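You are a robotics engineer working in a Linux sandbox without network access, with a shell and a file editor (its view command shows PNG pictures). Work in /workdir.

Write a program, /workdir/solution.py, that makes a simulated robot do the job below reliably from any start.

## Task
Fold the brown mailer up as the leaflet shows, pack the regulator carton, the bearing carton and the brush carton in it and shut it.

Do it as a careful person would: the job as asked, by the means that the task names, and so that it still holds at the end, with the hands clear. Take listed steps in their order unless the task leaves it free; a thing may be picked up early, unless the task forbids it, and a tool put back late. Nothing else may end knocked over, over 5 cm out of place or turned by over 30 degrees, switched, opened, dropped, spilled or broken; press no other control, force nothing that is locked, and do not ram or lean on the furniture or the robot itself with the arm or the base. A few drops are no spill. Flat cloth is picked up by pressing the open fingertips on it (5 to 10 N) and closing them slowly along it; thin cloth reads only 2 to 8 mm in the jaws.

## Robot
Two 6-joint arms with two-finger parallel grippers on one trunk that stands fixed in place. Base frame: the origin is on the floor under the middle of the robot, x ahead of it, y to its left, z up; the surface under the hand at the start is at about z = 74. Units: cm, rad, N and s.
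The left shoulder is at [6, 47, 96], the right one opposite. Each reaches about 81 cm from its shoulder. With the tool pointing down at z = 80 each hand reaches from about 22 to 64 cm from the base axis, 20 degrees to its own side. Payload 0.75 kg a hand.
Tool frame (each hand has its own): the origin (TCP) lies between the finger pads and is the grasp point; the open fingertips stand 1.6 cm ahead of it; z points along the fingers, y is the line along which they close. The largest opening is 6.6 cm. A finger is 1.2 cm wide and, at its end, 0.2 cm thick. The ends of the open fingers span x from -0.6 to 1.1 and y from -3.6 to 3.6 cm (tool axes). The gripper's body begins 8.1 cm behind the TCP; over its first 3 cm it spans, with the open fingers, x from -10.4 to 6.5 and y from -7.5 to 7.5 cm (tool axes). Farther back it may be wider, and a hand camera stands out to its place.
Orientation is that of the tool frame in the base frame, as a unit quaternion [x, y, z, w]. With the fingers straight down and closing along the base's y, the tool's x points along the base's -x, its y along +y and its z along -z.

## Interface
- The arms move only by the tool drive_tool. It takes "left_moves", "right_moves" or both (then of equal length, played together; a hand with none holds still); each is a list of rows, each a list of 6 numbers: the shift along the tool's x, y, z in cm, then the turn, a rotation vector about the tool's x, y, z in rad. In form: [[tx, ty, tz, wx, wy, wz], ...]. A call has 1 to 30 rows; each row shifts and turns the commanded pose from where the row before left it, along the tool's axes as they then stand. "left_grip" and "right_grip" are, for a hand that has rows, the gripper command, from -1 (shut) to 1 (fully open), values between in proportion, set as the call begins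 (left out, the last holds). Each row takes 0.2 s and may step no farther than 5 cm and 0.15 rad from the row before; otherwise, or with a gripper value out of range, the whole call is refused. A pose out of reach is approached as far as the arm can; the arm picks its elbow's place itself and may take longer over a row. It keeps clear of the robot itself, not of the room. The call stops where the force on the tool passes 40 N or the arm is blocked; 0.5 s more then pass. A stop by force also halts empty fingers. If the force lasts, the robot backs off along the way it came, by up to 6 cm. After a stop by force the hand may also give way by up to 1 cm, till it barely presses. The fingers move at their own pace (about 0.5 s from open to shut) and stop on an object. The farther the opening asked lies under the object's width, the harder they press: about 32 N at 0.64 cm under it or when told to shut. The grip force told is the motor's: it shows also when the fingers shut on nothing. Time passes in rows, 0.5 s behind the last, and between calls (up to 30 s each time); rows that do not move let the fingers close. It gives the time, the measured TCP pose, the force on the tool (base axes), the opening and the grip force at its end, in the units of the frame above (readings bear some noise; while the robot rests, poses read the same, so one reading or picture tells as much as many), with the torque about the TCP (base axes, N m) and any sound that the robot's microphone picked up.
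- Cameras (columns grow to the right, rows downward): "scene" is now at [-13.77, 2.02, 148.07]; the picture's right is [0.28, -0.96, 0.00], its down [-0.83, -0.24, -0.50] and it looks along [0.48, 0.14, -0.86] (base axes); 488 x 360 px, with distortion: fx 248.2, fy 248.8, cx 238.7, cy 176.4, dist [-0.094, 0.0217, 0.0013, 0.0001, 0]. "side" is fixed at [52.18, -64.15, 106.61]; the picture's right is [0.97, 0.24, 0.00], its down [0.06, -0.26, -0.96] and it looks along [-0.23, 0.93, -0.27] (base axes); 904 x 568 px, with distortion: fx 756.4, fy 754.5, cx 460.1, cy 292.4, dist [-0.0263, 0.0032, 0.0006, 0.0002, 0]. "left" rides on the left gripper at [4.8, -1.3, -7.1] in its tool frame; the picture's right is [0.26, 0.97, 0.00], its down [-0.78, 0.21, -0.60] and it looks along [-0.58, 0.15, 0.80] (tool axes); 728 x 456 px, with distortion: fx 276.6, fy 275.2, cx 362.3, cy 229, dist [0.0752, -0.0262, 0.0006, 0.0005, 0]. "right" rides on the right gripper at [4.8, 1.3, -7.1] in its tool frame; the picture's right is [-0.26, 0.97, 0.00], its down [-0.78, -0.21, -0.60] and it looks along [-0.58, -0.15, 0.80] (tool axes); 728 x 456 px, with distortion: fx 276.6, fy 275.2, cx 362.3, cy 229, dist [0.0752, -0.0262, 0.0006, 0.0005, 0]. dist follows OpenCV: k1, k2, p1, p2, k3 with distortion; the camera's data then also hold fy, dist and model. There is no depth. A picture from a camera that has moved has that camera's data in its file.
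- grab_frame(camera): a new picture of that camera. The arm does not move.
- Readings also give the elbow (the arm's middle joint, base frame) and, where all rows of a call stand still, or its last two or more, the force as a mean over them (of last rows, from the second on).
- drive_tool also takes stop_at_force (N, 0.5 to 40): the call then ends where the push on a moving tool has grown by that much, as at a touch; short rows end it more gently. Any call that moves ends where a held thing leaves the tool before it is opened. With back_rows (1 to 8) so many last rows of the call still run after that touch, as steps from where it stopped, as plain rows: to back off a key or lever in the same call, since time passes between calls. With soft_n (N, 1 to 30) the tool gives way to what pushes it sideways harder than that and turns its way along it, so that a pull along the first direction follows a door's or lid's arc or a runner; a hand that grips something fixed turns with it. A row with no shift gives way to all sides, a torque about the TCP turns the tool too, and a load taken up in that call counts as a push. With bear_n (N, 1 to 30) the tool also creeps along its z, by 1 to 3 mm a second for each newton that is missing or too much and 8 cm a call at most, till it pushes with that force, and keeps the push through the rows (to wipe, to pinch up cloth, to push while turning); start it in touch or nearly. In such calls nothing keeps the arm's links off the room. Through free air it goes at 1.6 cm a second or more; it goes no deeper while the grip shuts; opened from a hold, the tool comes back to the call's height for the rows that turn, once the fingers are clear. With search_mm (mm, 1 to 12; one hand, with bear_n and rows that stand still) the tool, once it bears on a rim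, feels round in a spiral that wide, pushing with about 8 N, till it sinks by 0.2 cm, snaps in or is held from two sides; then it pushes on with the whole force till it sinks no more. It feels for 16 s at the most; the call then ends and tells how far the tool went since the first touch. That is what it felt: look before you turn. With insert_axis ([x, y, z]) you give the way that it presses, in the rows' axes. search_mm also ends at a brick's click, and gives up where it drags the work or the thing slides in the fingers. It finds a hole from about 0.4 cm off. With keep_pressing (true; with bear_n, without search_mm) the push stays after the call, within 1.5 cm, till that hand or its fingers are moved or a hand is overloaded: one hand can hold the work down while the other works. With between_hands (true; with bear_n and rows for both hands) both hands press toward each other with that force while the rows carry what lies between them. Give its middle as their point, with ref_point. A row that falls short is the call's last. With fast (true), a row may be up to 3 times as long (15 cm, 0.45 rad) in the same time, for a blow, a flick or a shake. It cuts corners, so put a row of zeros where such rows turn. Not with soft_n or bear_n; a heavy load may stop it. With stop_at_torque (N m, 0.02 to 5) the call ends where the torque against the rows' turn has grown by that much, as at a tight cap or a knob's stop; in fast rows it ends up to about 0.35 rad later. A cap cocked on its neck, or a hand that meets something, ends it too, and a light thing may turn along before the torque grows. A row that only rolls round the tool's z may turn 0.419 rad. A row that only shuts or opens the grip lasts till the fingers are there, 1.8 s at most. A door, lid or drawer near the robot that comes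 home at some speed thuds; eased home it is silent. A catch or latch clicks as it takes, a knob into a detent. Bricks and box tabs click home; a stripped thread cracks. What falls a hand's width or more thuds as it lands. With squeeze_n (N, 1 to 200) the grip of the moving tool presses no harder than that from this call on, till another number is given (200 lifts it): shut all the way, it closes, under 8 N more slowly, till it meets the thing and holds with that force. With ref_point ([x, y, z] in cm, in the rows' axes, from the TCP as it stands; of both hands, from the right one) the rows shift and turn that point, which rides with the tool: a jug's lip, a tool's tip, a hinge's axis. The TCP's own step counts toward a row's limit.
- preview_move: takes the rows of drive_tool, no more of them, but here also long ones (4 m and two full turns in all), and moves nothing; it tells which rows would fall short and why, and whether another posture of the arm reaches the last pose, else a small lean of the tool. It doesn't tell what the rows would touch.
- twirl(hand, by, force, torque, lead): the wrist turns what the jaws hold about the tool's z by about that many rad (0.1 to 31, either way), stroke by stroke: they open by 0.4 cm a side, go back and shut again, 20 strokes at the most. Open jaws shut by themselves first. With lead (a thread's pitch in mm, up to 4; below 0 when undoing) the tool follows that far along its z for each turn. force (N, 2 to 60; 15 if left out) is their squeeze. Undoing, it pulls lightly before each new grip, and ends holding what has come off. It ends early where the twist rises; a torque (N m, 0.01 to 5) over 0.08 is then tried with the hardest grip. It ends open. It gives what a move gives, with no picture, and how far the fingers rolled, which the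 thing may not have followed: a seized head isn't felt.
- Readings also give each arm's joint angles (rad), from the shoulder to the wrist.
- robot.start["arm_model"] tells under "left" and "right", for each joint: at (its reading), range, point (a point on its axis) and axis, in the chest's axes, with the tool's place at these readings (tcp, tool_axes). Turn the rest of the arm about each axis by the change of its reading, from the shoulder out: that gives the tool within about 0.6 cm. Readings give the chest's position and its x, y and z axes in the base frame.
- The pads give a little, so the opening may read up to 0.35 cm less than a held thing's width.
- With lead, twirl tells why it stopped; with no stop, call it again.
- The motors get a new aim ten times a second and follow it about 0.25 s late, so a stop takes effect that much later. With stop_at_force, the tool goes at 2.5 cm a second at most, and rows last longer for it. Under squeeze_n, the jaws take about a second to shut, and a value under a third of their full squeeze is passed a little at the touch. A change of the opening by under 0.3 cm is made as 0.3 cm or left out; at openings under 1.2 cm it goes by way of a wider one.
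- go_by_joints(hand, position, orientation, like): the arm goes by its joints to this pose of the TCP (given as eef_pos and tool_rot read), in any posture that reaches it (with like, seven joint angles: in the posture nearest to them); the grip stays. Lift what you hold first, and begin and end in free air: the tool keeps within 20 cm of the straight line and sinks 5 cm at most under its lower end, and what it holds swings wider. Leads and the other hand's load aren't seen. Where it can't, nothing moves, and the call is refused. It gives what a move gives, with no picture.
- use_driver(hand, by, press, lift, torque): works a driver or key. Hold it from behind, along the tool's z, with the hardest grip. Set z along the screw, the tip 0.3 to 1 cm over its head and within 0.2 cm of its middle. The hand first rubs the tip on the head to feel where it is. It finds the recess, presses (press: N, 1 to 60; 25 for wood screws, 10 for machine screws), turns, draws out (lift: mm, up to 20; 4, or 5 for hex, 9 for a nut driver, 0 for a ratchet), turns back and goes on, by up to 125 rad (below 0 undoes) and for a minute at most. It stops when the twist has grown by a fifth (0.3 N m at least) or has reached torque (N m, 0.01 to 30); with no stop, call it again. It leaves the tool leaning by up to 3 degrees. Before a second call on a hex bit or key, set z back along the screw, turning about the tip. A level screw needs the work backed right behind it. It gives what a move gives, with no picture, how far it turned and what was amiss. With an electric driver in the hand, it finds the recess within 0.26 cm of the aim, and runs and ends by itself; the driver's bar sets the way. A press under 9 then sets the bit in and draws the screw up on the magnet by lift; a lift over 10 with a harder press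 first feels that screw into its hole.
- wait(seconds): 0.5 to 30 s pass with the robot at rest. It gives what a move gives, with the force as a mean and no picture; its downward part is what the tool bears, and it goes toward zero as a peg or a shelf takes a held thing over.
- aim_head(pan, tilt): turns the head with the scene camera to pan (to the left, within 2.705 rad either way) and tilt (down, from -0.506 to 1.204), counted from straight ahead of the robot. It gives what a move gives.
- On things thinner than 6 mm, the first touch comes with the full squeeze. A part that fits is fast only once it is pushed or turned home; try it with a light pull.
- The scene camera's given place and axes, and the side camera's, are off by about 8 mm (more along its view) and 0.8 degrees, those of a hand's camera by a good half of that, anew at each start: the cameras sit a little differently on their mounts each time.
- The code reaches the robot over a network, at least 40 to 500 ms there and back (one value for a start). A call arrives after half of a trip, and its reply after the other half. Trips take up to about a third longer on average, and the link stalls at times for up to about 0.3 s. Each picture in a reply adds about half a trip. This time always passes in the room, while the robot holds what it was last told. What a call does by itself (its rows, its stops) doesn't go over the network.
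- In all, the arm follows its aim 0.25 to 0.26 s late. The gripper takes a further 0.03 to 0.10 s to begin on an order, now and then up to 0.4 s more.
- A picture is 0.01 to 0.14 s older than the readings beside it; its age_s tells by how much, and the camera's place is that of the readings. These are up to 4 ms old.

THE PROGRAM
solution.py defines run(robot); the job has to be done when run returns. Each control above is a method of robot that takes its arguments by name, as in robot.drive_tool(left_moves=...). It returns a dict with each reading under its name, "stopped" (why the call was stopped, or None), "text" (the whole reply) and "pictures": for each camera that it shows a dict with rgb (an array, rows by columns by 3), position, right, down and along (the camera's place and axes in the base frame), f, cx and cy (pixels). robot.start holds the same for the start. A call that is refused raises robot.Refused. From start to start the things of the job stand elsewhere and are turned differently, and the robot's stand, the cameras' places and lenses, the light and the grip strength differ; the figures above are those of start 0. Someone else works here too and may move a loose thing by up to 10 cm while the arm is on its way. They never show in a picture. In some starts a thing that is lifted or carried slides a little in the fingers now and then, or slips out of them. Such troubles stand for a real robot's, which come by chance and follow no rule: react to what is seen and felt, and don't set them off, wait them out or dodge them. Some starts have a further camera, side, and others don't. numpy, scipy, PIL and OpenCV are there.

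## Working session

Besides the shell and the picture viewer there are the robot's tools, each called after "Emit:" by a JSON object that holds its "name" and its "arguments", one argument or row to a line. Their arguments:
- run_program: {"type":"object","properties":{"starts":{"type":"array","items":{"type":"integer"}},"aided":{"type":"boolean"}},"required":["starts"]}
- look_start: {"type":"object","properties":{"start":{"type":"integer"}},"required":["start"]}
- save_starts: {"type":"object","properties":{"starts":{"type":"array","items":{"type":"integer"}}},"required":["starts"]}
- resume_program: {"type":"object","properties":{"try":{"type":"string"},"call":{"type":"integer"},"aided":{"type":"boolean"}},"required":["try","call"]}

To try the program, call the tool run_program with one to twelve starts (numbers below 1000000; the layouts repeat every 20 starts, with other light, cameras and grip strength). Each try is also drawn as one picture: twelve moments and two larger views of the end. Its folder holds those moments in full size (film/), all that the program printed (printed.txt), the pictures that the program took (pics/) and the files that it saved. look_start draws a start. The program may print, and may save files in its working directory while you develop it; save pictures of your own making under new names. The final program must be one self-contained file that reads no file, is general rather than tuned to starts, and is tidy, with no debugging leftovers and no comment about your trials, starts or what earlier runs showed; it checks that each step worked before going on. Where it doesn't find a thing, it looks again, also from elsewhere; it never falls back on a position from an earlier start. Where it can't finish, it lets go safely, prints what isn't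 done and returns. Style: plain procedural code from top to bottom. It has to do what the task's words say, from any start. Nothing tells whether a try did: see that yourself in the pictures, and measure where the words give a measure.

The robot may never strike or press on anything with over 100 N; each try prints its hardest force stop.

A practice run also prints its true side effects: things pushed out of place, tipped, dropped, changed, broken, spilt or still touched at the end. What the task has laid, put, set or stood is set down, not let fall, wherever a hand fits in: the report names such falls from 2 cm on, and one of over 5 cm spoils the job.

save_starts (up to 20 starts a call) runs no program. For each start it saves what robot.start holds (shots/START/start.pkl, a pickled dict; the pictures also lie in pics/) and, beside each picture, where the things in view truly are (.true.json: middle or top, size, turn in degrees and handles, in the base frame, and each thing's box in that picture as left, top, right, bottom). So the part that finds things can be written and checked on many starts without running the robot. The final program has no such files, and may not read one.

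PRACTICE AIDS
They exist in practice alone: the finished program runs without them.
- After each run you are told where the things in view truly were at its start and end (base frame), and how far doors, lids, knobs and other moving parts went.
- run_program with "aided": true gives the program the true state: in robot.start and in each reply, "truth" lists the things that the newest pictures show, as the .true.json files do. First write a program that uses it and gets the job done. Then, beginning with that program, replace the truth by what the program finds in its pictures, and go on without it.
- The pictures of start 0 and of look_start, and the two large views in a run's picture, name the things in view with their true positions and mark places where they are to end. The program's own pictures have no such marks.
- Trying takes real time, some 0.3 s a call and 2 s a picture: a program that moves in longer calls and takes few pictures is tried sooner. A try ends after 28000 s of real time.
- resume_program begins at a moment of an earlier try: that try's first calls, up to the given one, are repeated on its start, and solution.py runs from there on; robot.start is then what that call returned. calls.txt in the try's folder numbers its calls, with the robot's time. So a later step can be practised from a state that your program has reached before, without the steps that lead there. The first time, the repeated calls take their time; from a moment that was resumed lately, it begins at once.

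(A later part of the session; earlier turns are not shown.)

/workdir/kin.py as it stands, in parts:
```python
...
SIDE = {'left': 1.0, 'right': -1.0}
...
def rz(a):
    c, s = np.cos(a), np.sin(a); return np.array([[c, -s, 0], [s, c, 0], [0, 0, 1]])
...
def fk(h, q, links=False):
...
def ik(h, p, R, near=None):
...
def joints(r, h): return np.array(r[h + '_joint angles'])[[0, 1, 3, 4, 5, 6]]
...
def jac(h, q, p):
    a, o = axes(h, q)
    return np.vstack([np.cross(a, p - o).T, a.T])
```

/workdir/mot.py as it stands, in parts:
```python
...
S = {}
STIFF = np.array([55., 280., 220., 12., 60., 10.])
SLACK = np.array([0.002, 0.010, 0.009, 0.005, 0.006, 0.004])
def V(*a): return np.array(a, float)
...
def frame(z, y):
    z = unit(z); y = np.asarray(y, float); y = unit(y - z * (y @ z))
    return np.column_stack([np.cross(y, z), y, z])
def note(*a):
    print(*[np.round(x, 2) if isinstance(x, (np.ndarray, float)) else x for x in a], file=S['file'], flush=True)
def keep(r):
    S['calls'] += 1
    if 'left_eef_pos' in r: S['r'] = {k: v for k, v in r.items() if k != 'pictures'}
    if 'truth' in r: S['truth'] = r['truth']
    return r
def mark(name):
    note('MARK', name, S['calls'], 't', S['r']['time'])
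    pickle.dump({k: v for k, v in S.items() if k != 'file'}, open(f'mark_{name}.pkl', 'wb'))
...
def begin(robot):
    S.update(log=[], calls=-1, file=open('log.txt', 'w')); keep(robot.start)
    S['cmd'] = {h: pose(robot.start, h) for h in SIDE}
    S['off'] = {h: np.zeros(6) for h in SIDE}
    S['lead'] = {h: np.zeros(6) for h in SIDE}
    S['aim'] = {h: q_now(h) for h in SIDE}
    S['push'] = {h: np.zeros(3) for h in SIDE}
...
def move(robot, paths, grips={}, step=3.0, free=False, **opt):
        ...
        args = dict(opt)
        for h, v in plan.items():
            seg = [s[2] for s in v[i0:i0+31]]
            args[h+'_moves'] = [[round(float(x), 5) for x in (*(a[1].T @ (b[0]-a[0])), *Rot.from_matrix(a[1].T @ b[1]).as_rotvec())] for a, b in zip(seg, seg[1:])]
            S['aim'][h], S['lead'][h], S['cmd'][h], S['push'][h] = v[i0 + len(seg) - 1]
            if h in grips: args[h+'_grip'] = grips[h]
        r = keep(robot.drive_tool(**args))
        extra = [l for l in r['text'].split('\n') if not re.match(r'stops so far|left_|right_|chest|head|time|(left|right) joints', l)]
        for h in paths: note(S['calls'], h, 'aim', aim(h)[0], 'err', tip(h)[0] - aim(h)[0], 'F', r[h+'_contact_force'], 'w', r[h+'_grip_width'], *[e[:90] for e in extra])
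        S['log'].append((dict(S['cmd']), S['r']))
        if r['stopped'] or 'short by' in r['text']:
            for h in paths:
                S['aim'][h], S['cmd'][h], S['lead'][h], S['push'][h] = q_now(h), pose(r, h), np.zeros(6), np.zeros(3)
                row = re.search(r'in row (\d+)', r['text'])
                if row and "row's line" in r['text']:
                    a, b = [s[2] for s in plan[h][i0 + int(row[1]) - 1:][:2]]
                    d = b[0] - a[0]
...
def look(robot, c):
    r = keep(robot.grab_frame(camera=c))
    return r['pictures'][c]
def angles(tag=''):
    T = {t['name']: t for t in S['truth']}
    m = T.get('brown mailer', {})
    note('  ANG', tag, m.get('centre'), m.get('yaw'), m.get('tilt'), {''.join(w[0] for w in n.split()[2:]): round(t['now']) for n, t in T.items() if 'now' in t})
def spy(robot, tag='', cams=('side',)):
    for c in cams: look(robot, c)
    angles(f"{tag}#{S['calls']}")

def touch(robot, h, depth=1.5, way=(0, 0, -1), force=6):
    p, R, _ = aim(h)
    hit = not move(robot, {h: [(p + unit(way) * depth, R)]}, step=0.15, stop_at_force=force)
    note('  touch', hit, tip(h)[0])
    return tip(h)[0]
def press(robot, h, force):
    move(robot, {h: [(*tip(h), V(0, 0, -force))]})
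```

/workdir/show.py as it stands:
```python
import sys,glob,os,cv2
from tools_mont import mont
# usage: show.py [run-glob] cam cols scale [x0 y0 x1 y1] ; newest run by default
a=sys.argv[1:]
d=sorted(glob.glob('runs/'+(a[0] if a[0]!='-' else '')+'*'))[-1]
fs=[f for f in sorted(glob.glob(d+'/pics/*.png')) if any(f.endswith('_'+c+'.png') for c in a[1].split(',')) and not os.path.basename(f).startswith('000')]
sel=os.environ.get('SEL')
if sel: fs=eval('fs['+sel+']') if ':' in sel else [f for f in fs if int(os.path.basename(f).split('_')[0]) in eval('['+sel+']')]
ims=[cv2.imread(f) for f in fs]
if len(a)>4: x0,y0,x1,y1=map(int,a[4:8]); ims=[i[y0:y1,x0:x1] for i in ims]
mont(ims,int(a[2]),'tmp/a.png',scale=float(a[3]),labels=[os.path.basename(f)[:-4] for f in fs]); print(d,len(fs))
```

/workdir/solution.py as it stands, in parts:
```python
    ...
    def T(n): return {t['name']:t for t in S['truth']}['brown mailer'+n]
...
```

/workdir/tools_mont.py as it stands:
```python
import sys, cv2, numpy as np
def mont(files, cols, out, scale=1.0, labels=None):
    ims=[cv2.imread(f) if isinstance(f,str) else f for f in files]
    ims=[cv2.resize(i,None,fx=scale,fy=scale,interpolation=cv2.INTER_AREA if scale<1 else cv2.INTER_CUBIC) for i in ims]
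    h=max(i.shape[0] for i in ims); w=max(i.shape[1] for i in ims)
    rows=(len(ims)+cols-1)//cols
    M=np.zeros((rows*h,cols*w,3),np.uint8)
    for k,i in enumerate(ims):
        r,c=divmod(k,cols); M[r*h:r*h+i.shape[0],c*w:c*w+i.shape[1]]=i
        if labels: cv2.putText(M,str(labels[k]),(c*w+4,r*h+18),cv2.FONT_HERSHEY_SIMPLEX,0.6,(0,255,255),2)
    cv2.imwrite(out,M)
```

```bash
cd /workdir && cat > tmp/stiff.py <<'E'
import sys,glob; sys.path.insert(0,'/workdir')
from mot import *
np.set_printoptions(linewidth=200,suppress=True,precision=2)
X=[];Y=[]
for f in glob.glob('runs/00[6-9]*/mark_*.pkl'):
    D=pickle.load(open(f,'rb')); print(f,len(D['log']))
    for cmd,r in D['log']:
        for h in SIDE:
            q=joints(r,h); p=fk(h,q)[0]
            q=q+np.linalg.pinv(jac(h,q,p)[:3],0.05)@(r[h+'_eef_pos']-p)
            qc=ik(h,*cmd[h],q); J=jac(h,q,fk(h,q)[0]); J[:3]/=100
            tau=-J.T@np.r_[r[h+'_contact_force'],r[h+'_moment']]
            if not r['stopped']: print(h[0],r['time'],(qc-q)*1000,tau)
E
python tmp/stiff.py
```

```text
runs/008_start10/mark_b.pkl 37
l 2.0 [  0.54 -17.96  12.6   -0.44 -10.96  -2.65] [0.04 0.08 1.47 0.03 1.02 0.02]
r 2.0 [  5.96   2.06  14.15   6.31 -10.49   3.78] [-0.19  0.62  0.62 -0.1   0.    0.  ]
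l 3.8 [-7.66 15.32 10.08  6.34 -4.75 -4.03] [-0.18  0.54  0.33 -0.06 -0.05  0.03]
r 3.8 [ 2.93  6.1   7.73  3.79 -3.66  1.93] [-0.04  0.42  0.27 -0.06 -0.13 -0.01]
l 4.5 [-0.11  9.73 -4.48 -8.39 -4.95  8.8 ] [-0.41  0.63 -0.54  0.07 -0.56  0.04]
r 4.5 [ 2.79  5.71  7.52  3.72 -3.62  1.93] [ 0.1   0.7   0.71  0.02  0.05 -0.03]
l 7.8 [ -5.01  30.35  19.83 -35.22   5.05  -3.  ] [-0.55  8.36  6.84 -1.49  0.94 -0.11]
r 7.8 [ 2.8   5.67  7.28  3.73 -7.1   1.93] [ 0.11  0.01 -0.37  0.04 -0.16 -0.02]
l 9.5 [ -4.98  30.4   19.74 -33.2    5.    -3.  ] [-0.81  8.1   6.39 -1.44  0.8  -0.12]
r 9.5 [ 1.3  14.37 13.31  7.9  -5.95  7.31] [ 0.31  0.64  0.62 -0.08  0.1  -0.02]
l 10.3 [ -5.36  30.53  19.86 -31.27   4.93  -3.  ] [-1.09  8.09  6.54 -1.49  0.76 -0.11]
r 10.3 [ 1.32 12.76  5.73  0.49 -6.07 -6.33] [-0.36  0.43 -0.25 -0.03 -0.44 -0.02]
l 14.5 [ -1.08  30.29  19.4  -40.03   5.11   6.  ] [ 0.71  2.98  0.68 -0.11 -0.32 -0.03]
r 14.5 [ 33.91   1.49  -1.42  37.4    2.12 -23.38] [ 2.22 -0.04 -1.96  0.63  0.63  0.07]
l 15.4 [ -1.27  30.64  19.49 -36.04   5.49   2.  ] [ 0.53  1.03  0.62 -0.04  0.12  0.  ]
r 15.4 [ -2.7  -18.92   6.84  20.74   2.87 -17.53] [ 0.28 -0.55  0.24  0.09  0.43  0.08]
l 16.4 [ -1.46  30.82  19.15 -36.02   6.24   2.  ] [ 0.05  0.65  0.01 -0.02 -0.2  -0.01]
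r 16.4 [ -0.48 -17.64  11.24  12.01   3.35 -11.86] [-0.06 -0.7   0.1  -0.05  0.21 -0.04]
l 17.6 [ -1.46  30.82  19.15 -36.02   6.24   2.  ] [-0.08  0.32 -0.01 -0.07 -0.18 -0.06]
r 17.6 [ -1.36 -18.73  11.55  11.23   5.   -11.47] [-0.01 -0.53  0.33 -0.01  0.34  0.03]
l 18.9 [ -1.46  30.82  19.15 -36.02   6.24   2.  ] [ 0.46  0.74  0.28 -0.02  0.01 -0.02]
r 18.9 [  1.44 -18.5    2.85   9.46   0.7  -11.62] [ 0.02 -1.02 -0.4   0.09  0.19  0.02]
l 20.1 [ -1.59  30.94  19.29 -36.06   6.24   2.  ] [-0.14  0.69  0.36 -0.12 -0.07 -0.02]
r 20.1 [-2.78  4.44  9.33  4.72  0.93 -5.97] [ 0.05  0.31  0.43 -0.09  0.07  0.03]
l 20.8 [ -1.59  30.94  19.29 -36.06   6.24   2.  ] [ 0.29  0.4   0.18 -0.05  0.01 -0.04]
r 20.8 [ -2.05  14.4   -3.19  13.83  -0.69 -13.87] [-0.36  0.08 -0.92  0.21 -0.47  0.01]
l 24.7 [ -1.57  31.09  19.2  -35.04   6.17   2.  ] [-0.26  0.31  0.38 -0.13  0.05 -0.03]
r 24.7 [ 7.69  6.8  -5.42  0.66 -2.79  3.26] [-0.18  0.16 -0.69  0.21 -0.09  0.04]
l 25.7 [ -1.57  31.09  19.2  -35.04   6.17   2.  ] [ 0.28  0.27  0.2  -0.09  0.08 -0.06]
r 25.7 [  3.52 -19.05   7.22  -8.13  -0.67   8.37] [ 0.59 -0.39  0.65 -0.18  0.61 -0.03]
l 27.2 [ -1.66  31.42  18.95 -35.02   5.96   2.  ] [ 0.5  -0.08  0.08 -0.03  0.19 -0.06]
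r 27.2 [ -0.18 -17.29   6.77  -8.09  -0.25   7.27] [ 0.53 -0.35  0.9  -0.16  0.45  0.03]
l 28.4 [ -1.5   31.55  18.72 -34.96   5.86   2.  ] [-0.05 -0.11 -0.17 -0.02 -0.03 -0.04]
r 28.4 [ -1.09 -15.99   7.63  -9.76   3.22   6.14] [ 0.36 -1.03  0.22 -0.08  0.57 -0.03]
l 29.7 [ -1.31  31.37  19.06 -34.99   5.11   2.  ] [-0.13 -0.27 -0.15  0.01 -0.03 -0.01]
r 29.7 [ -0.37 -18.93   3.58  -0.62   1.99  -1.46] [ 0.54 -1.07 -0.27  0.08  0.65 -0.02]
l 31.4 [ -1.31  31.37  19.06 -34.99   5.11   2.  ] [ 0.12  0.35  0.44 -0.11  0.17 -0.04]
r 31.4 [ 5.28 10.59 -8.95 -9.03  3.51  6.02] [ 0.45  0.09 -0.89  0.14 -0.45 -0.01]
l 32.1 [ -1.56  31.41  19.34 -33.07   5.16   2.  ] [ 0.2  -0.51 -0.19  0.06  0.11 -0.02]
r 32.1 [ -1.51  19.99   3.91  20.44 -10.06 -20.75] [0.35 0.87 0.83 0.13 0.19 0.04]
l 35.7 [  0.47  32.19  18.22 -33.21   5.39   2.  ] [-0.14  0.05 -0.14 -0.03 -0.11 -0.02]
r 35.7 [ 17.91   2.09  -6.73   6.93 -11.87   5.8 ] [ 0.45 -0.86 -2.26  0.25 -1.05  0.06]
l 36.6 [  1.03  32.27  18.04 -33.37   4.92   2.  ] [-0.01  0.2   0.31 -0.04  0.11  0.01]
r 36.6 [  8.59 -22.35   1.04   3.73  -4.39  -0.88] [-0.2  -1.13 -0.43 -0.01  0.07  0.02]
l 37.6 [  1.03  32.27  18.04 -33.37   4.92   2.  ] [ 0.03 -0.55 -0.21  0.03  0.05 -0.01]
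r 37.6 [  2.95 -18.33   1.35   0.05  -2.09   2.16] [ 0.3  -1.41 -0.49  0.11  0.16 -0.01]
l 38.8 [  0.9   32.37  17.9  -33.11   5.31   2.  ] [ 0.28 -0.2   0.05  0.01  0.14 -0.02]
r 38.8 [  1.64 -21.5   -0.49   1.54  -0.33  -1.24] [ 0.28 -1.17 -0.67  0.09  0.02 -0.02]
l 40.3 [  0.78  32.45  17.75 -33.1    5.19   2.  ] [-0.03 -0.12  0.1  -0.04  0.09 -0.02]
r 40.3 [  3.38 -19.81  -2.59   3.99   2.42  -0.39] [ 0.38 -1.03 -0.76  0.13 -0.06 -0.01]
l 41.5 [  0.63  32.32  17.99 -33.16   5.29   2.  ] [ 0.35 -0.46 -0.2   0.02  0.11 -0.05]
r 41.5 [ -2.53 -20.33  15.65  11.26  -1.39  -5.69] [-0.14 -0.78  0.4  -0.07  0.38  0.01]
l 42.3 [  0.52  32.4   17.83 -33.15   5.17   2.  ] [0.34 0.   0.07 0.04 0.12 0.01]
r 42.3 [  0.2    8.14   4.33 -26.74  -4.68  30.67] [-0.21  0.49  0.32 -0.06 -0.2   0.03]
l 46.2 [  0.41  32.48  17.68 -33.14   5.06   4.  ] [0.36 0.42 0.33 0.03 0.15 0.03]
r 46.2 [ 0.92  4.8  -2.23  6.27  5.71 -5.85] [-0.15  0.25 -0.87  0.16 -0.24  0.03]
l 47.1 [  0.41  32.48  17.68 -33.14   5.06   4.  ] [-0.3  -0.02  0.2  -0.04 -0.    0.02]
r 47.1 [ -0.11 -18.24   6.3    5.26   2.46  -4.02] [ 0.16 -1.    0.09 -0.05  0.41 -0.05]
l 48.1 [  0.56  32.61  17.45 -33.09   4.96   4.  ] [-0.03  0.04  0.11  0.01  0.03  0.02]
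r 48.1 [  1.14 -12.16   5.52  -1.21   4.27   2.63] [-0.02 -0.66  0.61 -0.1   0.44 -0.01]
l 49.3 [  0.56  32.61  17.45 -33.09   4.96   4.  ] [0.18 0.1  0.14 0.04 0.08 0.02]
r 49.3 [  1.71 -11.03   4.57   2.34   2.69  -3.02] [ 0.13 -0.73  0.77 -0.16  0.51 -0.06]
l 50.9 [  0.56  32.61  17.45 -33.09   4.96   4.  ] [-0.08  0.51  0.56 -0.07  0.12  0.03]
r 50.9 [  3.92 -15.36   0.46   2.01  -2.09  -4.24] [-0.3  -0.77  0.17 -0.01  0.05  0.05]
runs/007_start10/mark_b.pkl 10
l 2.0 [  1.78 -19.27  12.6    0.09  -9.3   -1.65] [0.07 0.05 1.47 0.05 1.04 0.02]
r 2.0 [ 6.64  3.57 10.99  2.63 -6.37  3.78] [-0.2   0.59  0.6  -0.09  0.01  0.01]
l 3.9 [ -5.94  14.19  11.22  -2.87 -10.97  -1.03] [-0.11  0.66  0.37 -0.04 -0.07  0.04]
r 3.9 [ -1.55  11.99  11.87  13.55 -10.12  -8.69] [-0.12  0.52  0.41 -0.07 -0.13  0.02]
l 4.7 [-2.66 13.91 -3.89 -1.   -3.48  1.8 ] [-0.22  0.25 -0.56  0.1  -0.4   0.03]
r 4.7 [-0.48 13.23  4.7   8.26 -8.24 -4.33] [-0.08  0.97  0.52 -0.06 -0.19  0.03]
l 7.8 [ -6.29  24.87  18.64 -10.16   4.01  -9.  ] [-0.78  7.23  6.1  -1.4   0.78 -0.15]
r 7.8 [ -2.05   9.01   3.65  11.93   0.05 -18.1 ] [-0.1  -0.54 -0.46  0.08 -0.01  0.01]
l 12.2 [ -6.64  25.43  18.68 -10.22   3.8   -2.  ] [ 0.37  0.91  0.88 -0.15  0.22 -0.03]
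r 12.2 [12.27  5.38 -3.64 -3.15 -7.67 10.29] [ 0.44 -0.41 -1.06  0.24 -0.09  0.03]
l 14.1 [ -6.65  25.63  17.58 -12.05   5.26  -0.  ] [ 0.13  0.51  0.37 -0.02  0.05  0.03]
r 14.1 [  4.66 -19.04  -2.52   0.32   0.51   5.03] [ 0.03 -1.29 -0.99  0.14  0.09 -0.02]
l 15.9 [ -6.63  25.88  17.49 -12.04   5.17  -0.  ] [-0.19  0.44  0.43 -0.06  0.03  0.03]
r 15.9 [ 1.43  3.47 -6.47 -4.32  4.02  7.67] [-0.3  -0.28 -1.06  0.06 -0.43 -0.05]
l 18.6 [ -6.63  25.88  17.49 -12.04   5.17  -0.  ] [-0.35  0.26  0.4  -0.1  -0.    0.01]
r 18.6 [ 2.04  6.66 -5.93  7.56  3.   -2.68] [-0.02 -0.68 -1.83  0.16 -0.69 -0.05]
runs/007_start10/mark_a.pkl 6
l 2.0 [  1.78 -19.27  12.6    0.09  -9.3   -1.65] [0.07 0.05 1.47 0.05 1.04 0.02]
r 2.0 [ 6.64  3.57 10.99  2.63 -6.37  3.78] [-0.2   0.59  0.6  -0.09  0.01  0.01]
l 3.9 [ -5.94  14.19  11.22  -2.87 -10.97  -1.03] [-0.11  0.66  0.37 -0.04 -0.07  0.04]
r 3.9 [ -1.55  11.99  11.87  13.55 -10.12  -8.69] [-0.12  0.52  0.41 -0.07 -0.13  0.02]
l 4.7 [-2.66 13.91 -3.89 -1.   -3.48  1.8 ] [-0.22  0.25 -0.56  0.1  -0.4   0.03]
r 4.7 [-0.48 13.23  4.7   8.26 -8.24 -4.33] [-0.08  0.97  0.52 -0.06 -0.19  0.03]
l 7.8 [ -6.29  24.87  18.64 -10.16   4.01  -9.  ] [-0.78  7.23  6.1  -1.4   0.78 -0.15]
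r 7.8 [ -2.05   9.01   3.65  11.93   0.05 -18.1 ] [-0.1  -0.54 -0.46  0.08 -0.01  0.01]
runs/006_start10/mark_a.pkl 26
l 2.0 [  1.51 -14.35   7.34   1.11  -2.45   4.35] [0.04 0.08 1.48 0.04 1.02 0.02]
r 2.0 [ 3.29  1.03 14.4   9.38 -9.86 -0.22] [-0.22  0.59  0.58 -0.1  -0.01  0.01]
l 3.5 [ -2.36  20.84   6.01  18.66 -13.6  -15.91] [-0.08  0.62  0.36 -0.05 -0.03  0.03]
r 3.5 [ -6.72  13.39  12.29  17.17 -11.42  -9.88] [-0.18  0.45  0.34 -0.06 -0.05  0.02]
l 4.3 [ -1.69  11.39   7.61   6.4   -4.28 -15.03] [ 0.08  0.59  0.36 -0.01  0.02  0.03]
r 4.3 [ -2.74  10.88   9.65  12.75  -7.73 -20.44] [ 0.    1.1   1.   -0.06  0.15  0.03]
l 5.1 [-1.68 11.42  1.57 -8.84 -7.82 12.22] [-0.25  0.87  0.22  0.   -0.22  0.07]
r 5.1 [-2.94 12.46  6.16 -3.61 -3.52  6.93] [-0.08  0.82  0.87 -0.06  0.16  0.04]
l 6.0 [ -1.23   4.24   4.74   4.72 -13.2   -4.87] [-0.63  0.68 -0.75  0.1  -0.7   0.06]
r 6.0 [  2.97   9.38   5.49  -0.9  -13.24  11.19] [ 0.26  0.48 -0.26  0.12 -0.23  0.04]
l 6.8 [-0.64 10.94 -1.02 -4.32 -4.89  3.69] [-0.41  0.45 -0.1   0.05 -0.3   0.07]
r 6.8 [ 3.11  8.58  4.02  3.62 -3.39 -4.82] [ 0.33  0.07 -0.31  0.14 -0.11  0.05]
l 7.5 [-0.28 10.56 -1.91 -2.44 -3.99  6.54] [ 0.22  0.65 -0.26  0.13 -0.27  0.06]
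r 7.5 [ 3.96  7.07  3.34  5.96 -5.44 -7.18] [ 0.04  0.39 -1.2   0.16 -0.68  0.04]
l 8.3 [ 0.12 14.79 -1.8  -0.85 -5.56  3.34] [ 0.44  2.2  -0.24  0.06 -0.59 -0.01]
r 8.3 [  5.41  15.21   1.24  10.39 -12.66 -12.85] [ 0.54  2.94 -2.4   0.29 -1.54 -0.01]
l 9.1 [ 1.18 20.64 -3.22 -2.65 -8.1   1.08] [-0.19  4.88 -0.46  0.01 -1.52  0.03]
r 9.1 [  7.27  23.62  -1.59  17.41 -20.65 -18.84] [ 0.22  5.37 -3.21  0.33 -2.47  0.03]
l 9.8 [  1.62  24.5    0.9   -2.42 -12.1   -0.23] [-0.04  5.99 -0.46 -0.03 -1.79 -0.  ]
r 9.8 [  8.14  30.99  -3.68  25.68 -30.39 -28.17] [ 0.36  7.2  -3.84  0.44 -3.05  0.06]
l 14.1 [ 12.35  18.64  32.45  -4.14  -4.58 -14.64] [ 0.44  7.7   7.15 -1.27  1.32 -0.03]
r 14.1 [ 22.21  27.61  13.34 -11.17  -9.43  24.8 ] [ 1.13  8.04  3.18 -0.16 -0.1   0.03]
l 14.9 [ 20.16   6.79  19.62   7.88  -4.99 -17.5 ] [ 1.48  4.07  4.38 -0.63  1.23 -0.03]
r 14.9 [24.79  6.72 20.46  7.88  4.63 -6.9 ] [ 1.55  3.35  4.75 -0.26  1.78 -0.03]
l 15.8 [  2.56  28.6   -2.26   8.65 -19.95  -6.23] [-0.07  6.91 -0.35 -0.11 -1.95 -0.05]
r 15.8 [ 10.2   32.48 -16.08 -21.41  -6.24  17.83] [ 0.87  7.22 -2.03  0.17 -2.14 -0.1 ]
l 16.6 [  9.45  24.78   5.1    9.3  -20.74  -9.78] [ 0.53  7.41 -0.27 -0.04 -1.88 -0.02]
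r 16.6 [ 18.88  32.64 -12.96   7.24 -17.14  -5.08] [ 0.89  7.44 -3.75  0.33 -3.   -0.11]
l 18.3 [-13.72  22.92  22.58  -8.49   4.46 -17.  ] [-1.37  7.23  6.53 -1.37  0.56 -0.03]
r 18.3 [ -7.55  29.47   9.2   -1.68  -9.59 -12.3 ] [-0.52  9.49  2.09 -0.42 -1.48 -0.04]
l 19.1 [-0.19 28.37 -3.88 -1.39 -0.03 -6.23] [ 0.21  5.8   0.71 -0.27 -1.   -0.08]
r 19.1 [  8.25  32.43 -10.94  13.75 -13.97 -20.17] [ 0.35  7.72 -3.53  0.23 -3.1  -0.08]
l 20.0 [ 0.35  0.75  5.67 -1.59  3.79 -4.92] [-0.58  2.47  2.58 -0.58  0.37 -0.03]
r 20.0 [ 6.74  3.65 -4.48 10.72 -6.1  -4.84] [ 0.91  2.62 -2.13  0.39 -1.4   0.05]
l 20.8 [ 0.28 -3.06  5.84 -9.5   7.14  4.34] [ 0.3   2.17  2.87 -0.58  0.81 -0.08]
r 20.8 [ 4.05 -4.8  -1.96  3.58  6.99 -5.85] [ 0.24 -0.32 -0.1   0.02  0.17 -0.03]
l 21.6 [-0.11 -6.93  8.12 -0.63  8.43 -1.46] [ 0.34  1.43  2.33 -0.38  0.85 -0.01]
r 21.6 [  3.79 -13.71   1.11  -2.08  12.17  -0.18] [ 0.42 -0.32  0.68 -0.02  0.56 -0.03]
l 22.4 [  0.96 -11.59   8.1   -9.56   8.69   8.69] [ 0.44  1.18  2.39 -0.36  1.    0.  ]
r 22.4 [  2.32 -18.94   3.97  -6.3   13.08   8.18] [ 0.14 -0.89  0.46 -0.08  0.48 -0.07]
l 23.2 [  0.97 -16.57   2.1  -12.29   8.92  15.13] [ 0.28 -0.12  1.36 -0.24  0.76 -0.04]
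r 23.2 [  2.3  -14.34   1.4   -7.77  13.48   8.19] [ 0.12 -0.78  0.51 -0.03  0.52 -0.01]
l 23.9 [  1.08 -19.68   1.44 -11.91   5.9   15.22] [ 0.33 -0.87  0.84 -0.12  0.77 -0.03]
r 23.9 [  1.83 -15.65   0.09  -7.87  15.31   9.93] [-0.15 -0.54  0.88 -0.15  0.56 -0.05]
runs/009_start10/mark_b.pkl 21
l 2.0 [  0.85 -19.17  13.48  -0.31 -10.69  -2.65] [0.07 0.04 1.47 0.04 1.04 0.02]
r 2.0 [ 6.5   0.72 14.54  2.58 -9.61  3.78] [-0.2   0.56  0.57 -0.09  0.01  0.01]
l 3.8 [ -6.31  15.61  10.95  13.09  -6.55 -10.03] [-0.09  0.57  0.32 -0.04 -0.05  0.03]
r 3.8 [ 3.26  6.97  6.14  1.79 -2.98  3.93] [ 0.17  0.63  0.64  0.07  0.01 -0.02]
l 4.5 [  0.52  10.53  -4.76 -19.28  -3.1   16.8 ] [ 0.04  0.28 -0.22  0.03 -0.21 -0.  ]
r 4.5 [ 3.29  7.04  5.29  1.83 -2.26  3.93] [-0.32  0.56  0.51 -0.15 -0.02  0.01]
l 8.1 [ -7.39  40.5   27.44 -39.78   5.77  -6.  ] [-0.84 10.94  9.11 -1.97  1.25 -0.2 ]
r 8.1 [ 3.85  6.63  4.76  2.08 -2.88  3.93] [ 0.1   0.23  0.4   0.04  0.04 -0.03]
l 9.7 [ -8.14  41.25  26.3  -38.01   7.8   -6.  ] [ 0.03 10.51  9.11 -1.85  1.57 -0.19]
r 9.7 [ 0.95 14.11 11.22  7.59 -5.16  5.47] [ 0.32  0.65  0.62 -0.06  0.11 -0.01]
l 10.5 [ -8.14  41.25  26.3  -38.01   7.8   -6.  ] [-0.98 10.78  9.28 -1.98  1.33 -0.17]
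r 10.5 [  2.    12.19  10.7   18.66 -12.2  -22.22] [-0.38  0.5  -0.11 -0.04 -0.41 -0.01]
l 13.9 [ -7.02  41.65  25.29 -49.69   8.01   7.  ] [ 0.1   1.65  0.73 -0.15 -0.08 -0.03]
r 13.9 [21.2   5.8  -1.77 10.34  0.84 -2.66] [ 1.14 -0.05 -1.5   0.42 -0.02  0.06]
l 14.7 [ -6.19  41.53  25.3  -46.84   7.73   0.  ] [ 0.47  2.06  1.03 -0.15  0.06 -0.01]
r 14.7 [ 14.53 -16.63   1.59   1.18   8.85   0.1 ] [ 1.68 -0.83 -1.1   0.43  0.62  0.06]
l 15.5 [ -6.54  41.74  25.61 -42.93   7.73   0.  ] [ 0.28  0.82 -0.12  0.04 -0.2   0.  ]
r 15.5 [ 13.43 -17.93   3.64  10.56   7.01  -7.35] [ 1.51 -1.19 -1.14  0.45  0.73  0.07]
l 16.2 [ -6.25  42.04  25.43 -42.87   7.66   0.  ] [ 0.24  1.03  0.55 -0.14  0.04 -0.04]
r 16.2 [ 14.81 -20.06   6.3    0.13   4.75   0.76] [ 1.24 -1.24 -0.65  0.24  0.68 -0.02]
l 17.4 [ -5.45  42.46  25.38 -42.77   7.75   0.  ] [-0.06  0.81  0.63 -0.13  0.03 -0.02]
r 17.4 [  0.38 -14.53   6.57  -4.42   5.1    2.13] [ 0.5  -0.82 -0.02  0.07  0.48 -0.  ]
l 18.4 [ -5.6   42.33  25.62 -42.83   7.84   0.  ] [ 0.49 -0.03 -0.09  0.05  0.06 -0.03]
r 18.4 [ -4.61 -11.7   12.48  11.87   7.8  -14.61] [ 0.53 -0.21  1.17 -0.2   0.65  0.02]
l 19.2 [ -5.6   42.33  25.62 -42.83   7.84   0.  ] [ 0.15  0.35  0.32 -0.05  0.09 -0.01]
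r 19.2 [ -2.14  13.74  -3.66  -1.67 -11.06   1.86] [ 0.12  0.07 -0.44  0.11 -0.16 -0.  ]
l 22.6 [ -6.21  42.63  25.45 -40.64   8.06  -2.  ] [ 0.03  0.75  0.7  -0.13  0.17 -0.01]
r 22.6 [ 14.58  13.37  -6.93  15.71   1.22 -13.03] [ 0.22  0.37 -0.38  0.17 -0.04  0.09]
l 23.5 [ -6.06  42.76  25.21 -40.58   7.96  -2.  ] [ 0.55  0.26  0.61 -0.07  0.4  -0.03]
r 23.5 [  8.21 -10.65  -3.34   0.91   5.9   -0.05] [ 0.4  -0.72  0.36 -0.08  0.58  0.  ]
l 24.2 [ -6.06  42.76  25.21 -40.58   7.96  -2.  ] [ 0.82  0.21  0.41 -0.02  0.35 -0.05]
r 24.2 [  7.85 -12.74  -0.13  -4.26   6.12   6.36] [ 0.53 -1.09  0.09 -0.03  0.7  -0.01]
l 25.0 [ -6.2   42.91  24.87 -40.85   8.63  -2.  ] [ 0.1   0.23  0.47 -0.05  0.21  0.02]
r 25.0 [  6.93 -10.16   4.65  -0.84   6.89   0.33] [ 0.72 -0.85  0.52 -0.12  0.71 -0.02]
l 26.1 [ -6.05  43.05  24.63 -40.8    8.54  -2.  ] [-0.12  0.48  0.23 -0.04 -0.04  0.01]
r 26.1 [  5.95 -14.53   4.73  -6.18   4.41   5.23] [ 0.72 -0.95  0.65 -0.16  0.84 -0.03]
```

```bash
cd /workdir && sed -i 's/STIFF = np.array(\[55., 280., 220., 12., 60., 10.\])/STIFF = np.array([80., 280., 300., 40., 130., 20.])/' mot.py && cat > solution.py <<'E'
import sys; sys.path.insert(0,'/workdir')
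from mot import *
def run(robot):
    begin(robot)
    S['off']={'left':np.radians([0.3,-0.3,0.3,-0.4,-0.9,-0.6]),'right':np.radians([-1.5,0.7,-1,2.1,2.6,0.7])}
    B=rz(np.radians(-92.65)); C=V(35.5,1.3,74.0)
    W=lambda p,z,y,f=(0,0,0):(C+B@V(*p),B@frame(z,y),B@V(*f))
    D=frame((0,0,-1),(0,1,0))
    move(robot,{'left':[(V(35,12,92),D)],'right':[(V(35,-25,90),D)]},{'left':-1,'right':0},free=True)
    w=S['r']['right_grip_width']
    hold=lambda z,u=0,v=0:W((-3+u,v,z),(0.6,0,-1),(-1,0,0))
    def push(u,z,f=(0,0,0),t=40):
        t=np.radians(t); p,R,f=W((u,0,z),(-np.sin(t),0,-np.cos(t)),(-np.cos(t),0,np.sin(t)),f); return p+R[:,1]*w/2,R,f
    for z in (4,1.2):
        move(robot,{'left':[hold(z)],'right':[push(23.9,z-0.4)]},free=True)
    touch(robot,'left')
    z0=touch(robot,'right')[2]-push(23.9,0)[0][2]
    press(robot,'left',20)
    look(robot,'scene')
    def T(n): return {t['name']:t for t in S['truth']}['brown mailer'+n]
    F=6
    move(robot,{'right':[push(23.9,z0),push(23.2,z0),push(23.2,z0,(-F,0,-2))]},step=0.4)
    note('left F',S['r']['left_contact_force'])
    def arc(a,r=14.4,F=F,t=40): return push(8.82+r*np.cos(np.radians(a)),z0+r*np.sin(np.radians(a)),(-F*np.cos(np.radians(a)),0,-F*np.sin(np.radians(a))),t)
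    for a in (1,2,5):
        move(robot,{'right':[arc(a)]},step=0.3); note(T('')['centre'],T(' right inner wall')['centre'],S['r']['left_contact_force'])
    mark('a')
    def rep(tag): note('   ',tag,T('')['centre'],[T(' right '+n)['now'] for n in ('outer wall','wall top','inner wall')],S['r']['left_contact_force'])
    for a in (10,20,30):
        move(robot,{'right':[arc(a,13.6,0)]},step=1); rep(a)
    spy(robot,'30',('side',))
    for top in (45,70,95,120):
        for a in (top-10,top):
            move(robot,{'right':[arc(a,13.0,0,max(-10,min(40,110-a)))]},step=1); rep(a)
        move(robot,{'right':[arc(a,13.0,0,max(-10,min(40,110-a))) for a in (top-10,top-20,top-30,top-40,max(5,top-55))]},step=1); rep('back')
        keep(robot.wait(seconds=5)); rep('waited')
        look(robot,'side')
    mark('b')
E
```

```text
(no output)
```

Emit:
{"name": "run_program", "arguments": {
  "starts": [10],
  "aided": true
}}

```text
start 10: the program crashed; ended at 47 s after 26 calls; force stops 0; side effects: mailer is still touched; picture: runs/010_start10/film.png
truly, at the start (base frame, cm): brown mailer middle [35.5, 1.3, 74.1], turned -93.0 degrees; regulator carton middle [36.8, -30.8, 75.0], turned 1.0 degrees; brown mailer inside top [35.9, 1.3, 74.3], turned -93.0 degrees; bearing carton middle [62.8, -21.8, 74.8], turned 87.0 degrees; brush carton middle [48.1, -28.0, 74.8], turned 67.0 degrees; brown mailer front wall middle [26.4, 1.7, 74.1], turned to -0.0 degrees (shut 90.0, open 0.0); brown mailer back wall middle [44.6, 0.9, 74.1], turned to -0.0 degrees (shut 90.0, open 0.0); brown mailer right outer wall middle [34.9, -10.9, 74.1], turned to -0.0 degrees (shut 90.0, open 0.0); brown mailer left outer wall middle [36.0, 13.6, 74.1], turned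 to -0.0 degrees (shut 90.0, open 0.0); large heat sink middle [39.2, -43.3, 75.4], turned -84.0 degrees; brown mailer right front ear middle [26.0, -9.3, 74.1], turned to -0.0 degrees (shut 90.0, open 0.0); brown mailer right back ear middle [43.9, -10.1, 74.1], turned to 0.0 degrees (shut 90.0, open 0.0); brown mailer left front ear middle [27.0, 12.7, 74.1], turned to -0.0 degrees (shut 90.0, open 0.0); lead frame middle [49.9, -44.6, 74.4], turned -98.0 degrees; brown mailer left back ear middle [44.9, 11.9, 74.1], turned to 0.0 degrees (shut 90.0, open 0.0); brown mailer right wall top middle [34.8, -14.7, 74.1], turned to 0.0 degrees (shut 90.0, open 0.0)
truly, at the end (base frame, cm): brown mailer middle [35.5, 1.3, 74.1], turned -93.0 degrees; regulator carton middle [36.8, -30.8, 75.0], turned 1.0 degrees; brown mailer inside top [35.9, 1.3, 74.3], turned -93.0 degrees; bearing carton middle [62.8, -21.8, 74.8], turned 87.0 degrees; brush carton middle [48.1, -28.0, 74.8], turned 67.0 degrees; brown mailer left outer wall middle [36.0, 13.6, 74.1], turned to 0.0 degrees (shut 90.0, open 0.0); brown mailer back wall middle [44.6, 0.9, 74.1], turned to 0.0 degrees (shut 90.0, open 0.0); brown mailer front wall middle [26.4, 1.7, 74.2], turned to 0.0 degrees (shut 90.0, open 0.0); brown mailer left back ear middle [44.9, 11.9, 74.2], turned to 0.0 degrees (shut 90.0, open 0.0); brown mailer left front ear middle [27.0, 12.7, 74.2], turned to 0.0 degrees (shut 90.0, open 0.0); brown mailer left wall top middle [36.2, 17.4, 74.2], turned to -0.0 degrees (shut 90.0, open 0.0); brown mailer right outer wall middle [34.9, -11.0, 74.2], turned to 0.4 degrees (shut 90.0, open 0.0); brown mailer right wall top middle [34.8, -14.7, 74.2], turned to 0.5 degrees (shut 90.0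, open 0.0); brown mailer left inner wall middle [36.4, 21.1, 74.2], turned to -0.0 degrees (shut 90.0, open 0.0); brown mailer right back ear middle [43.9, -10.1, 74.2], turned to 0.0 degrees (shut 90.0, open 0.0); brown mailer right front ear middle [26.0, -9.3, 74.2], turned to 0.0 degrees (shut 90.0, open 0.0)
truly, parts that move: brown mailer front wall turns from 90 (shut) to 0 (open) degrees: -0 at the start, -0 to -0 on the way, 0 at the end; brown mailer back wall turns from 90 (shut) to 0 (open) degrees: -0 at the start, -0 to -0 on the way, 0 at the end; brown mailer right outer wall turns from 90 (shut) to 0 (open) degrees: -0 at the start, -0 to 0.8 on the way, 0.4 at the end; brown mailer left outer wall turns from 90 (shut) to 0 (open) degrees: -0 at the start, -0 to -0 on the way, 0 at the end; brown mailer right front ear turns from 90 (shut) to 0 (open) degrees: -0 at the start, -0 to -0 on the way, 0 at the end; brown mailer right back ear turns from 90 (shut) to 0 (open) degrees: 0 at the start, 0 to 0 on the way, 0 at the end; brown mailer left front ear turns from 90 (shut) to 0 (open) degrees: -0 at the start, -0 to -0 on the way, 0 at the end; brown mailer left back ear turns from 90 (shut) to 0 (open) degrees: 0 at the start, 0 to 0 on the way, 0 at the end
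Traceback (most recent call last):
  File "solution.py", line 34, in run
    move(robot,{'right':[arc(a,13.0,0,max(-10,min(40,110-a)))]},step=1); rep(a)
                                                                         ~~~^^^
  File "solution.py", line 28, in rep
    def rep(tag): note('   ',tag,T('')['centre'],[T(' right '+n)['now'] for n in ('outer wall','wall top','inner wall')],S['r']['left_contact_force'])
                                                  ~^^^^^^^^^^^^^
  File "solution.py", line 20, in T
    def T(n): return {t['name']:t for t in S['truth']}['brown mailer'+n]
                     ~~~~~~~~~~~~~~~~~~~~~~~~~~~~~~~~~^^^^^^^^^^^^^^^^^^
KeyError: 'brown mailer right inner wall'
```

```bash
cd /workdir && cat $(ls -d runs/* | tail -1)/log.txt | cut -c1-150; python show.py - side 3 0.5
```

```text
1 left aim [35. 12. 92.] err [ 0.1   0.09 -0.29] F [3.7, -4.1, -0.1] w 0.0
1 right aim [ 35. -25.  90.] err [ 0.16 -0.11 -0.19] F [0.2, 0.8, 1.8] w 3.3
2 left aim [35.64  4.3  78.  ] err [-0.09 -0.23  0.3 ] F [0.1, -0.1, 1.4] w 0.0
2 right aim [ 34.45 -21.31  78.66] err [-0.08  0.01  0.13] F [-0.1, 0.4, 1.2] w 3.3
3 left aim [35.64  4.3  75.2 ] err [-0.07  0.02  0.03] F [-2.3, 2.4, 1.5] w 0.0
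3 right aim [ 34.45 -21.31  75.86] err [0.27 0.13 0.14] F [-1.7, -0.7, 3.0] w 3.3
4 left aim [35.64  4.3  73.7 ] err [ 0.42 -0.32  0.81] F [-0.5, -0.7, 3.3] w 0.0 stopped in row 10 (left hand): the force on the tool changed by as mu
  touch True [36.06  3.97 74.51]
5 right aim [ 34.45 -21.31  74.36] err [0.43 0.17 0.74] F [0.1, 1.0, 3.3] w 3.24 stopped in row 10 (right hand): the force on the tool changed by as m
  touch True [ 34.89 -21.15  75.1 ]
6 left aim [36.06  3.97 74.53] err [ 0.01  0.   -0.04] F [-2.3, 1.7, 19.1] w 0.0
8 right aim [ 34.49 -20.61  75.1 ] err [0.36 0.28 0.03] F [-2.1, -6.4, 3.9] w 3.34
left F [-2.5, 3.6, 21.9]
9 right aim [ 34.48 -20.63  75.35] err [ 0.29  0.31 -0.15] F [0.9, -3.5, -2.1] w 3.36
[35.5, 1.3, 74.1] [34.6, -18.4, 74.2] [-3.2, 2.8, 20.4]
10 right aim [ 34.49 -20.62  75.61] err [ 0.3   0.32 -0.22] F [2.2, -4.3, -3.7] w 3.38
[35.5, 1.3, 74.1] [34.6, -18.4, 74.3] [-3.6, 3.2, 20.3]
11 right aim [ 34.49 -20.58  76.36] err [-0.39  0.93 -0.05] F [2.7, 1.7, -4.0] w 3.3
[35.5, 1.3, 74.1] [34.6, -18.4, 74.3] [-2.3, 3.4, 19.0]
MARK a 11 t 15.0
12 right aim [ 34.53 -19.63  77.46] err [ 0.1   0.19 -0.15] F [-0.5, -1.0, -2.1] w 3.3
    10 [35.5, 1.3, 74.1] [0.4, 0.6, 0.4] [-2.7, 3.8, 19.8]
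13 right aim [ 34.56 -19.01  79.75] err [-0.05  0.12 -0.27] F [-0.1, -0.9, -2.6] w 3.3
    20 [35.5, 1.3, 74.1] [0.4, 0.6, 0.4] [-2.6, 3.2, 21.4]
14 right aim [ 34.61 -18.01  81.9 ] err [-0.16  0.15 -0.13] F [0.6, -0.6, -2.7] w 3.3
    30 [35.5, 1.3, 74.1] [0.4, 0.6, 0.4] [-2.2, 3.9, 20.7]
  ANG 30#15 [35.5, 1.3, 74.1] -93.0 0 {'riw': 0, 'low': 0, 'bw': 0, 'rwt': 1, 'fw': 0, 'lbe': 0, 'row': 0, 'lfe': 0, 'lwt': 0, 'rfe': 0, 'rbe': 0}
16 right aim [ 34.66 -16.89  82.56] err [ 0.12  0.06 -0.18] F [0.9, -1.0, -2.1] w 3.3
    35 [35.5, 1.3, 74.1] [0.4, 0.6, 0.4] [-2.8, 3.9, 20.8]
17 right aim [ 34.73 -15.43  84.3 ] err [ 0.02 -0.06 -0.14] F [0.1, -0.2, -2.7] w 3.3
    45 [35.5, 1.3, 74.1] [0.4, 0.6, 0.4] [-3.5, 2.8, 21.9]
18 right aim [ 34.55 -19.18  76.24] err [-0.4  -0.16 -0.6 ] F [-1.5, -1.5, 2.0] w 3.3
    back [35.5, 1.3, 74.1] [0.4, 0.6, 0.4] [-2.4, 4.2, 22.4]
    waited [35.5, 1.3, 74.1] [0.4, 0.6, 0.4] [-2.6, 3.1, 21.4]
21 right aim [ 34.85 -12.74  86.36] err [-0.27  0.   -0.3 ] F [0.7, -0.6, -1.7] w 3.3
    60 [35.5, 1.3, 74.1] [0.4, 0.5, 0.4] [-2.3, 3.8, 21.6]
22 right aim [ 34.95 -10.69  87.32] err [-0.04  0.03 -0.06] F [-2.3, -1.9, 1.2] w 3.3
    70 [35.5, 1.3, 74.1] [0.4, 0.5, 0.4] [-3.6, 3.7, 21.8]
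23 right aim [ 34.57 -18.79  78.47] err [-0.13  0.17 -0.2 ] F [0.0, -0.7, 0.4] w 3.3
    back [35.5, 1.3, 74.1] [0.4, 0.5, 0.4] [-2.1, 2.8, 21.7]
    waited [35.5, 1.3, 74.1] [0.4, 0.5, 0.4] [-1.1, 3.6, 20.1]
26 right aim [35.11 -7.15 87.69] err [-0.04 -0.21 -0.17] F [-3.1, -2.8, 0.2] w 3.3
runs/010_start10 3
```

```bash
cd /workdir && python - <<'E'
s=open('mot.py').read()
s=s.replace("if 'truth' in r: S['truth'] = r['truth']","if 'truth' in r:\n        S['truth'] = r['truth']; S.setdefault('T', {}).update({t['name'].replace('brown mailer', '').strip(): t for t in r['truth']})")
s=s.replace("""        for h in paths: note(S['calls'], h,""","""        for h in (paths if S.get('verbose', 1) or r['stopped'] or 'short by' in r['text'] else []): note(S['calls'], h,""")
open('mot.py','w').write(s)
E
cat > solution.py <<'E'
import sys; sys.path.insert(0,'/workdir')
from mot import *
def run(robot):
    begin(robot)
    S['off']={'left':np.radians([0.3,-0.3,0.3,-0.4,-0.9,-0.6]),'right':np.radians([-1.5,0.7,-1,2.1,2.6,0.7])}
    B=rz(np.radians(-92.65)); C=V(35.5,1.3,74.0)
    W=lambda p,z,y,f=(0,0,0):(C+B@V(*p),B@frame(z,y),B@V(*f))
    D=frame((0,0,-1),(0,1,0))
    move(robot,{'left':[(V(35,12,92),D)],'right':[(V(35,-25,90),D)]},{'left':-1,'right':0},free=True)
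    w=S['r']['right_grip_width']
    hold=lambda z,u=0,v=0:W((-3+u,v,z),(0.6,0,-1),(-1,0,0))
    def push(u,z,f=(0,0,0),t=30):
        t=np.radians(t); p,R,f=W((u,0,z),(-np.sin(t),0,-np.cos(t)),(-np.cos(t),0,np.sin(t)),f); return p+R[:,1]*w/2,R,f
    for z in (4,1.2):
        move(robot,{'left':[hold(z)],'right':[push(23.9,z-0.4)]},free=True)
    touch(robot,'left')
    z0=touch(robot,'right')[2]-push(23.9,0)[0][2]
    press(robot,'left',25)
    look(robot,'scene')
    def T(n): return S['T'][n]
    def rep(tag): note('   ',tag,T('')['centre'],[T('right '+n)['now'] for n in ('outer wall','wall top','inner wall')],S['r']['right_contact_force'])
    F=8
    for k in range(4):
        move(robot,{'right':[push(23.8,z0,(0,0,-2)),push(23.2,z0,(0,0,-2)),push(23.2,z0,(-F,0,-2))]},step=0.4); rep('in')
        move(robot,{'right':[push(23.2,z0+0.7,(-F,0,2))]},step=0.35); rep('up')
        if T('right outer wall')['now']>2.2: break
        move(robot,{'right':[push(23.8,z0+0.7)]},step=0.6); rep('off')
    def arc(a,r=14.4,F=F,t=40): return push(8.82+r*np.cos(np.radians(a)),z0+r*np.sin(np.radians(a)),(-F*np.cos(np.radians(a)),0,-F*np.sin(np.radians(a))),t)
    mark('a'); S['verbose']=0
    for a in (10,20,30):
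        move(robot,{'right':[arc(a,13.4,0)]},step=1); rep(a)
    spy(robot,'30',('side',))
    for top in (45,70,95,120):
        for a in (top-10,top):
            move(robot,{'right':[arc(a,12.5,0,max(-10,min(40,110-a)))]},step=1); rep(a)
        move(robot,{'right':[arc(a,12.5,0,max(-10,min(40,110-a))) for a in (top-10,top-20,top-30,top-40,max(5,top-55))]},step=1); rep('back')
        keep(robot.wait(seconds=5)); rep('waited')
        look(robot,'side')
    mark('b')
E
```

```text
(no output)
```

Emit:
{"name": "run_program", "arguments": {
  "starts": [10],
  "aided": true
}}

```text
start 10: the program ran to its end; ended at 80 s after 42 calls; force stops 1, the hardest at 40 N; side effects: mailer is still touched; mailer right inner is still touched; picture: runs/011_start10/film.png
truly, at the start (base frame, cm): brown mailer middle [35.5, 1.3, 74.1], turned -93.0 degrees; regulator carton middle [36.8, -30.8, 75.0], turned 1.0 degrees; brown mailer inside top [35.9, 1.3, 74.3], turned -93.0 degrees; bearing carton middle [62.8, -21.8, 74.8], turned 87.0 degrees; brush carton middle [48.1, -28.0, 74.8], turned 67.0 degrees; brown mailer front wall middle [26.4, 1.7, 74.1], turned to -0.0 degrees (shut 90.0, open 0.0); brown mailer back wall middle [44.6, 0.9, 74.1], turned to -0.0 degrees (shut 90.0, open 0.0); brown mailer right outer wall middle [34.9, -10.9, 74.1], turned to -0.0 degrees (shut 90.0, open 0.0); brown mailer left outer wall middle [36.0, 13.6, 74.1], turned to -0.0 degrees (shut 90.0, open 0.0); large heat sink middle [39.2, -43.3, 75.4], turned -84.0 degrees; brown mailer right front ear middle [26.0, -9.3, 74.1], turned to -0.0 degrees (shut 90.0, open 0.0); brown mailer right back ear middle [43.9, -10.1, 74.1], turned to 0.0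 degrees (shut 90.0, open 0.0); brown mailer left front ear middle [27.0, 12.7, 74.1], turned to -0.0 degrees (shut 90.0, open 0.0); lead frame middle [49.9, -44.6, 74.4], turned -98.0 degrees; brown mailer left back ear middle [44.9, 11.9, 74.1], turned to 0.0 degrees (shut 90.0, open 0.0); brown mailer right wall top middle [34.8, -14.7, 74.1], turned to 0.0 degrees (shut 90.0, open 0.0)
truly, at the end (base frame, cm): brown mailer middle [35.7, 1.9, 74.1], turned -92.0 degrees; regulator carton middle [36.8, -30.8, 75.0], turned 1.0 degrees; brown mailer inside top [36.1, 1.9, 74.3], turned -92.0 degrees; bearing carton middle [62.8, -21.8, 74.8], turned 87.0 degrees; brush carton middle [48.1, -28.0, 74.8], turned 67.0 degrees; brown mailer right inner wall middle [35.1, -12.5, 83.6], turned to 1.5 degrees (shut 90.0, open 0.0); brown mailer right wall top middle [35.1, -10.7, 80.3], turned to 1.5 degrees (shut 90.0, open 0.0); brown mailer left outer wall middle [36.2, 14.2, 74.2], turned to 0.0 degrees (shut 90.0, open 0.0); brown mailer back wall middle [44.8, 1.5, 74.1], turned to -0.0 degrees (shut 90.0, open 0.0); brown mailer front wall middle [26.6, 2.3, 74.2], turned to 0.0 degrees (shut 90.0, open 0.0); brown mailer right outer wall middle [35.2, -8.7, 77.1], turned to 58.3 degrees (shut 90.0, open 0.0); brown mailer left back ear middle [45.1, 12.5, 74.2], turned to 0.2 degrees (shut 90.0, open 0.0); brown mailer left front ear middle [27.2, 13.3, 74.2], turned to 0.2 degrees (shut 90.0, open 0.0); brown mailer left wall top middle [36.4, 18.0, 74.2], turned to -0.0 degrees (shut 90.0, open 0.0); brown mailer right front ear middle [26.3, -8.7, 74.2], turned to 0.0 degrees (shut 90.0, open 0.0); brown mailer left inner wall middle [36.5, 21.7, 74.2], turned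 to -0.0 degrees (shut 90.0, open 0.0)
truly, parts that move: brown mailer front wall turns from 90 (shut) to 0 (open) degrees: -0 at the start, -0 to -0 on the way, 0 at the end; brown mailer back wall turns from 90 (shut) to 0 (open) degrees: -0 at the start, -0 to -0 on the way, -0 at the end; brown mailer right outer wall turns from 90 (shut) to 0 (open) degrees: -0 at the start, -0 to 112.6 on the way, 58.3 at the end; brown mailer left outer wall turns from 90 (shut) to 0 (open) degrees: -0 at the start, -0 to 0.2 on the way, 0 at the end; brown mailer right front ear turns from 90 (shut) to 0 (open) degrees: -0 at the start, -0 to -0 on the way, 0 at the end; brown mailer right back ear turns from 90 (shut) to 0 (open) degrees: 0 at the start, 0 to 0 on the way, 0 at the end; brown mailer left front ear turns from 90 (shut) to 0 (open) degrees: -0 at the start, -0 to 0.2 on the way, 0.2 at the end; brown mailer left back ear turns from 90 (shut) to 0 (open) degrees: 0 at the start, 0 to 0.2 on the way, 0.2 at the end
```

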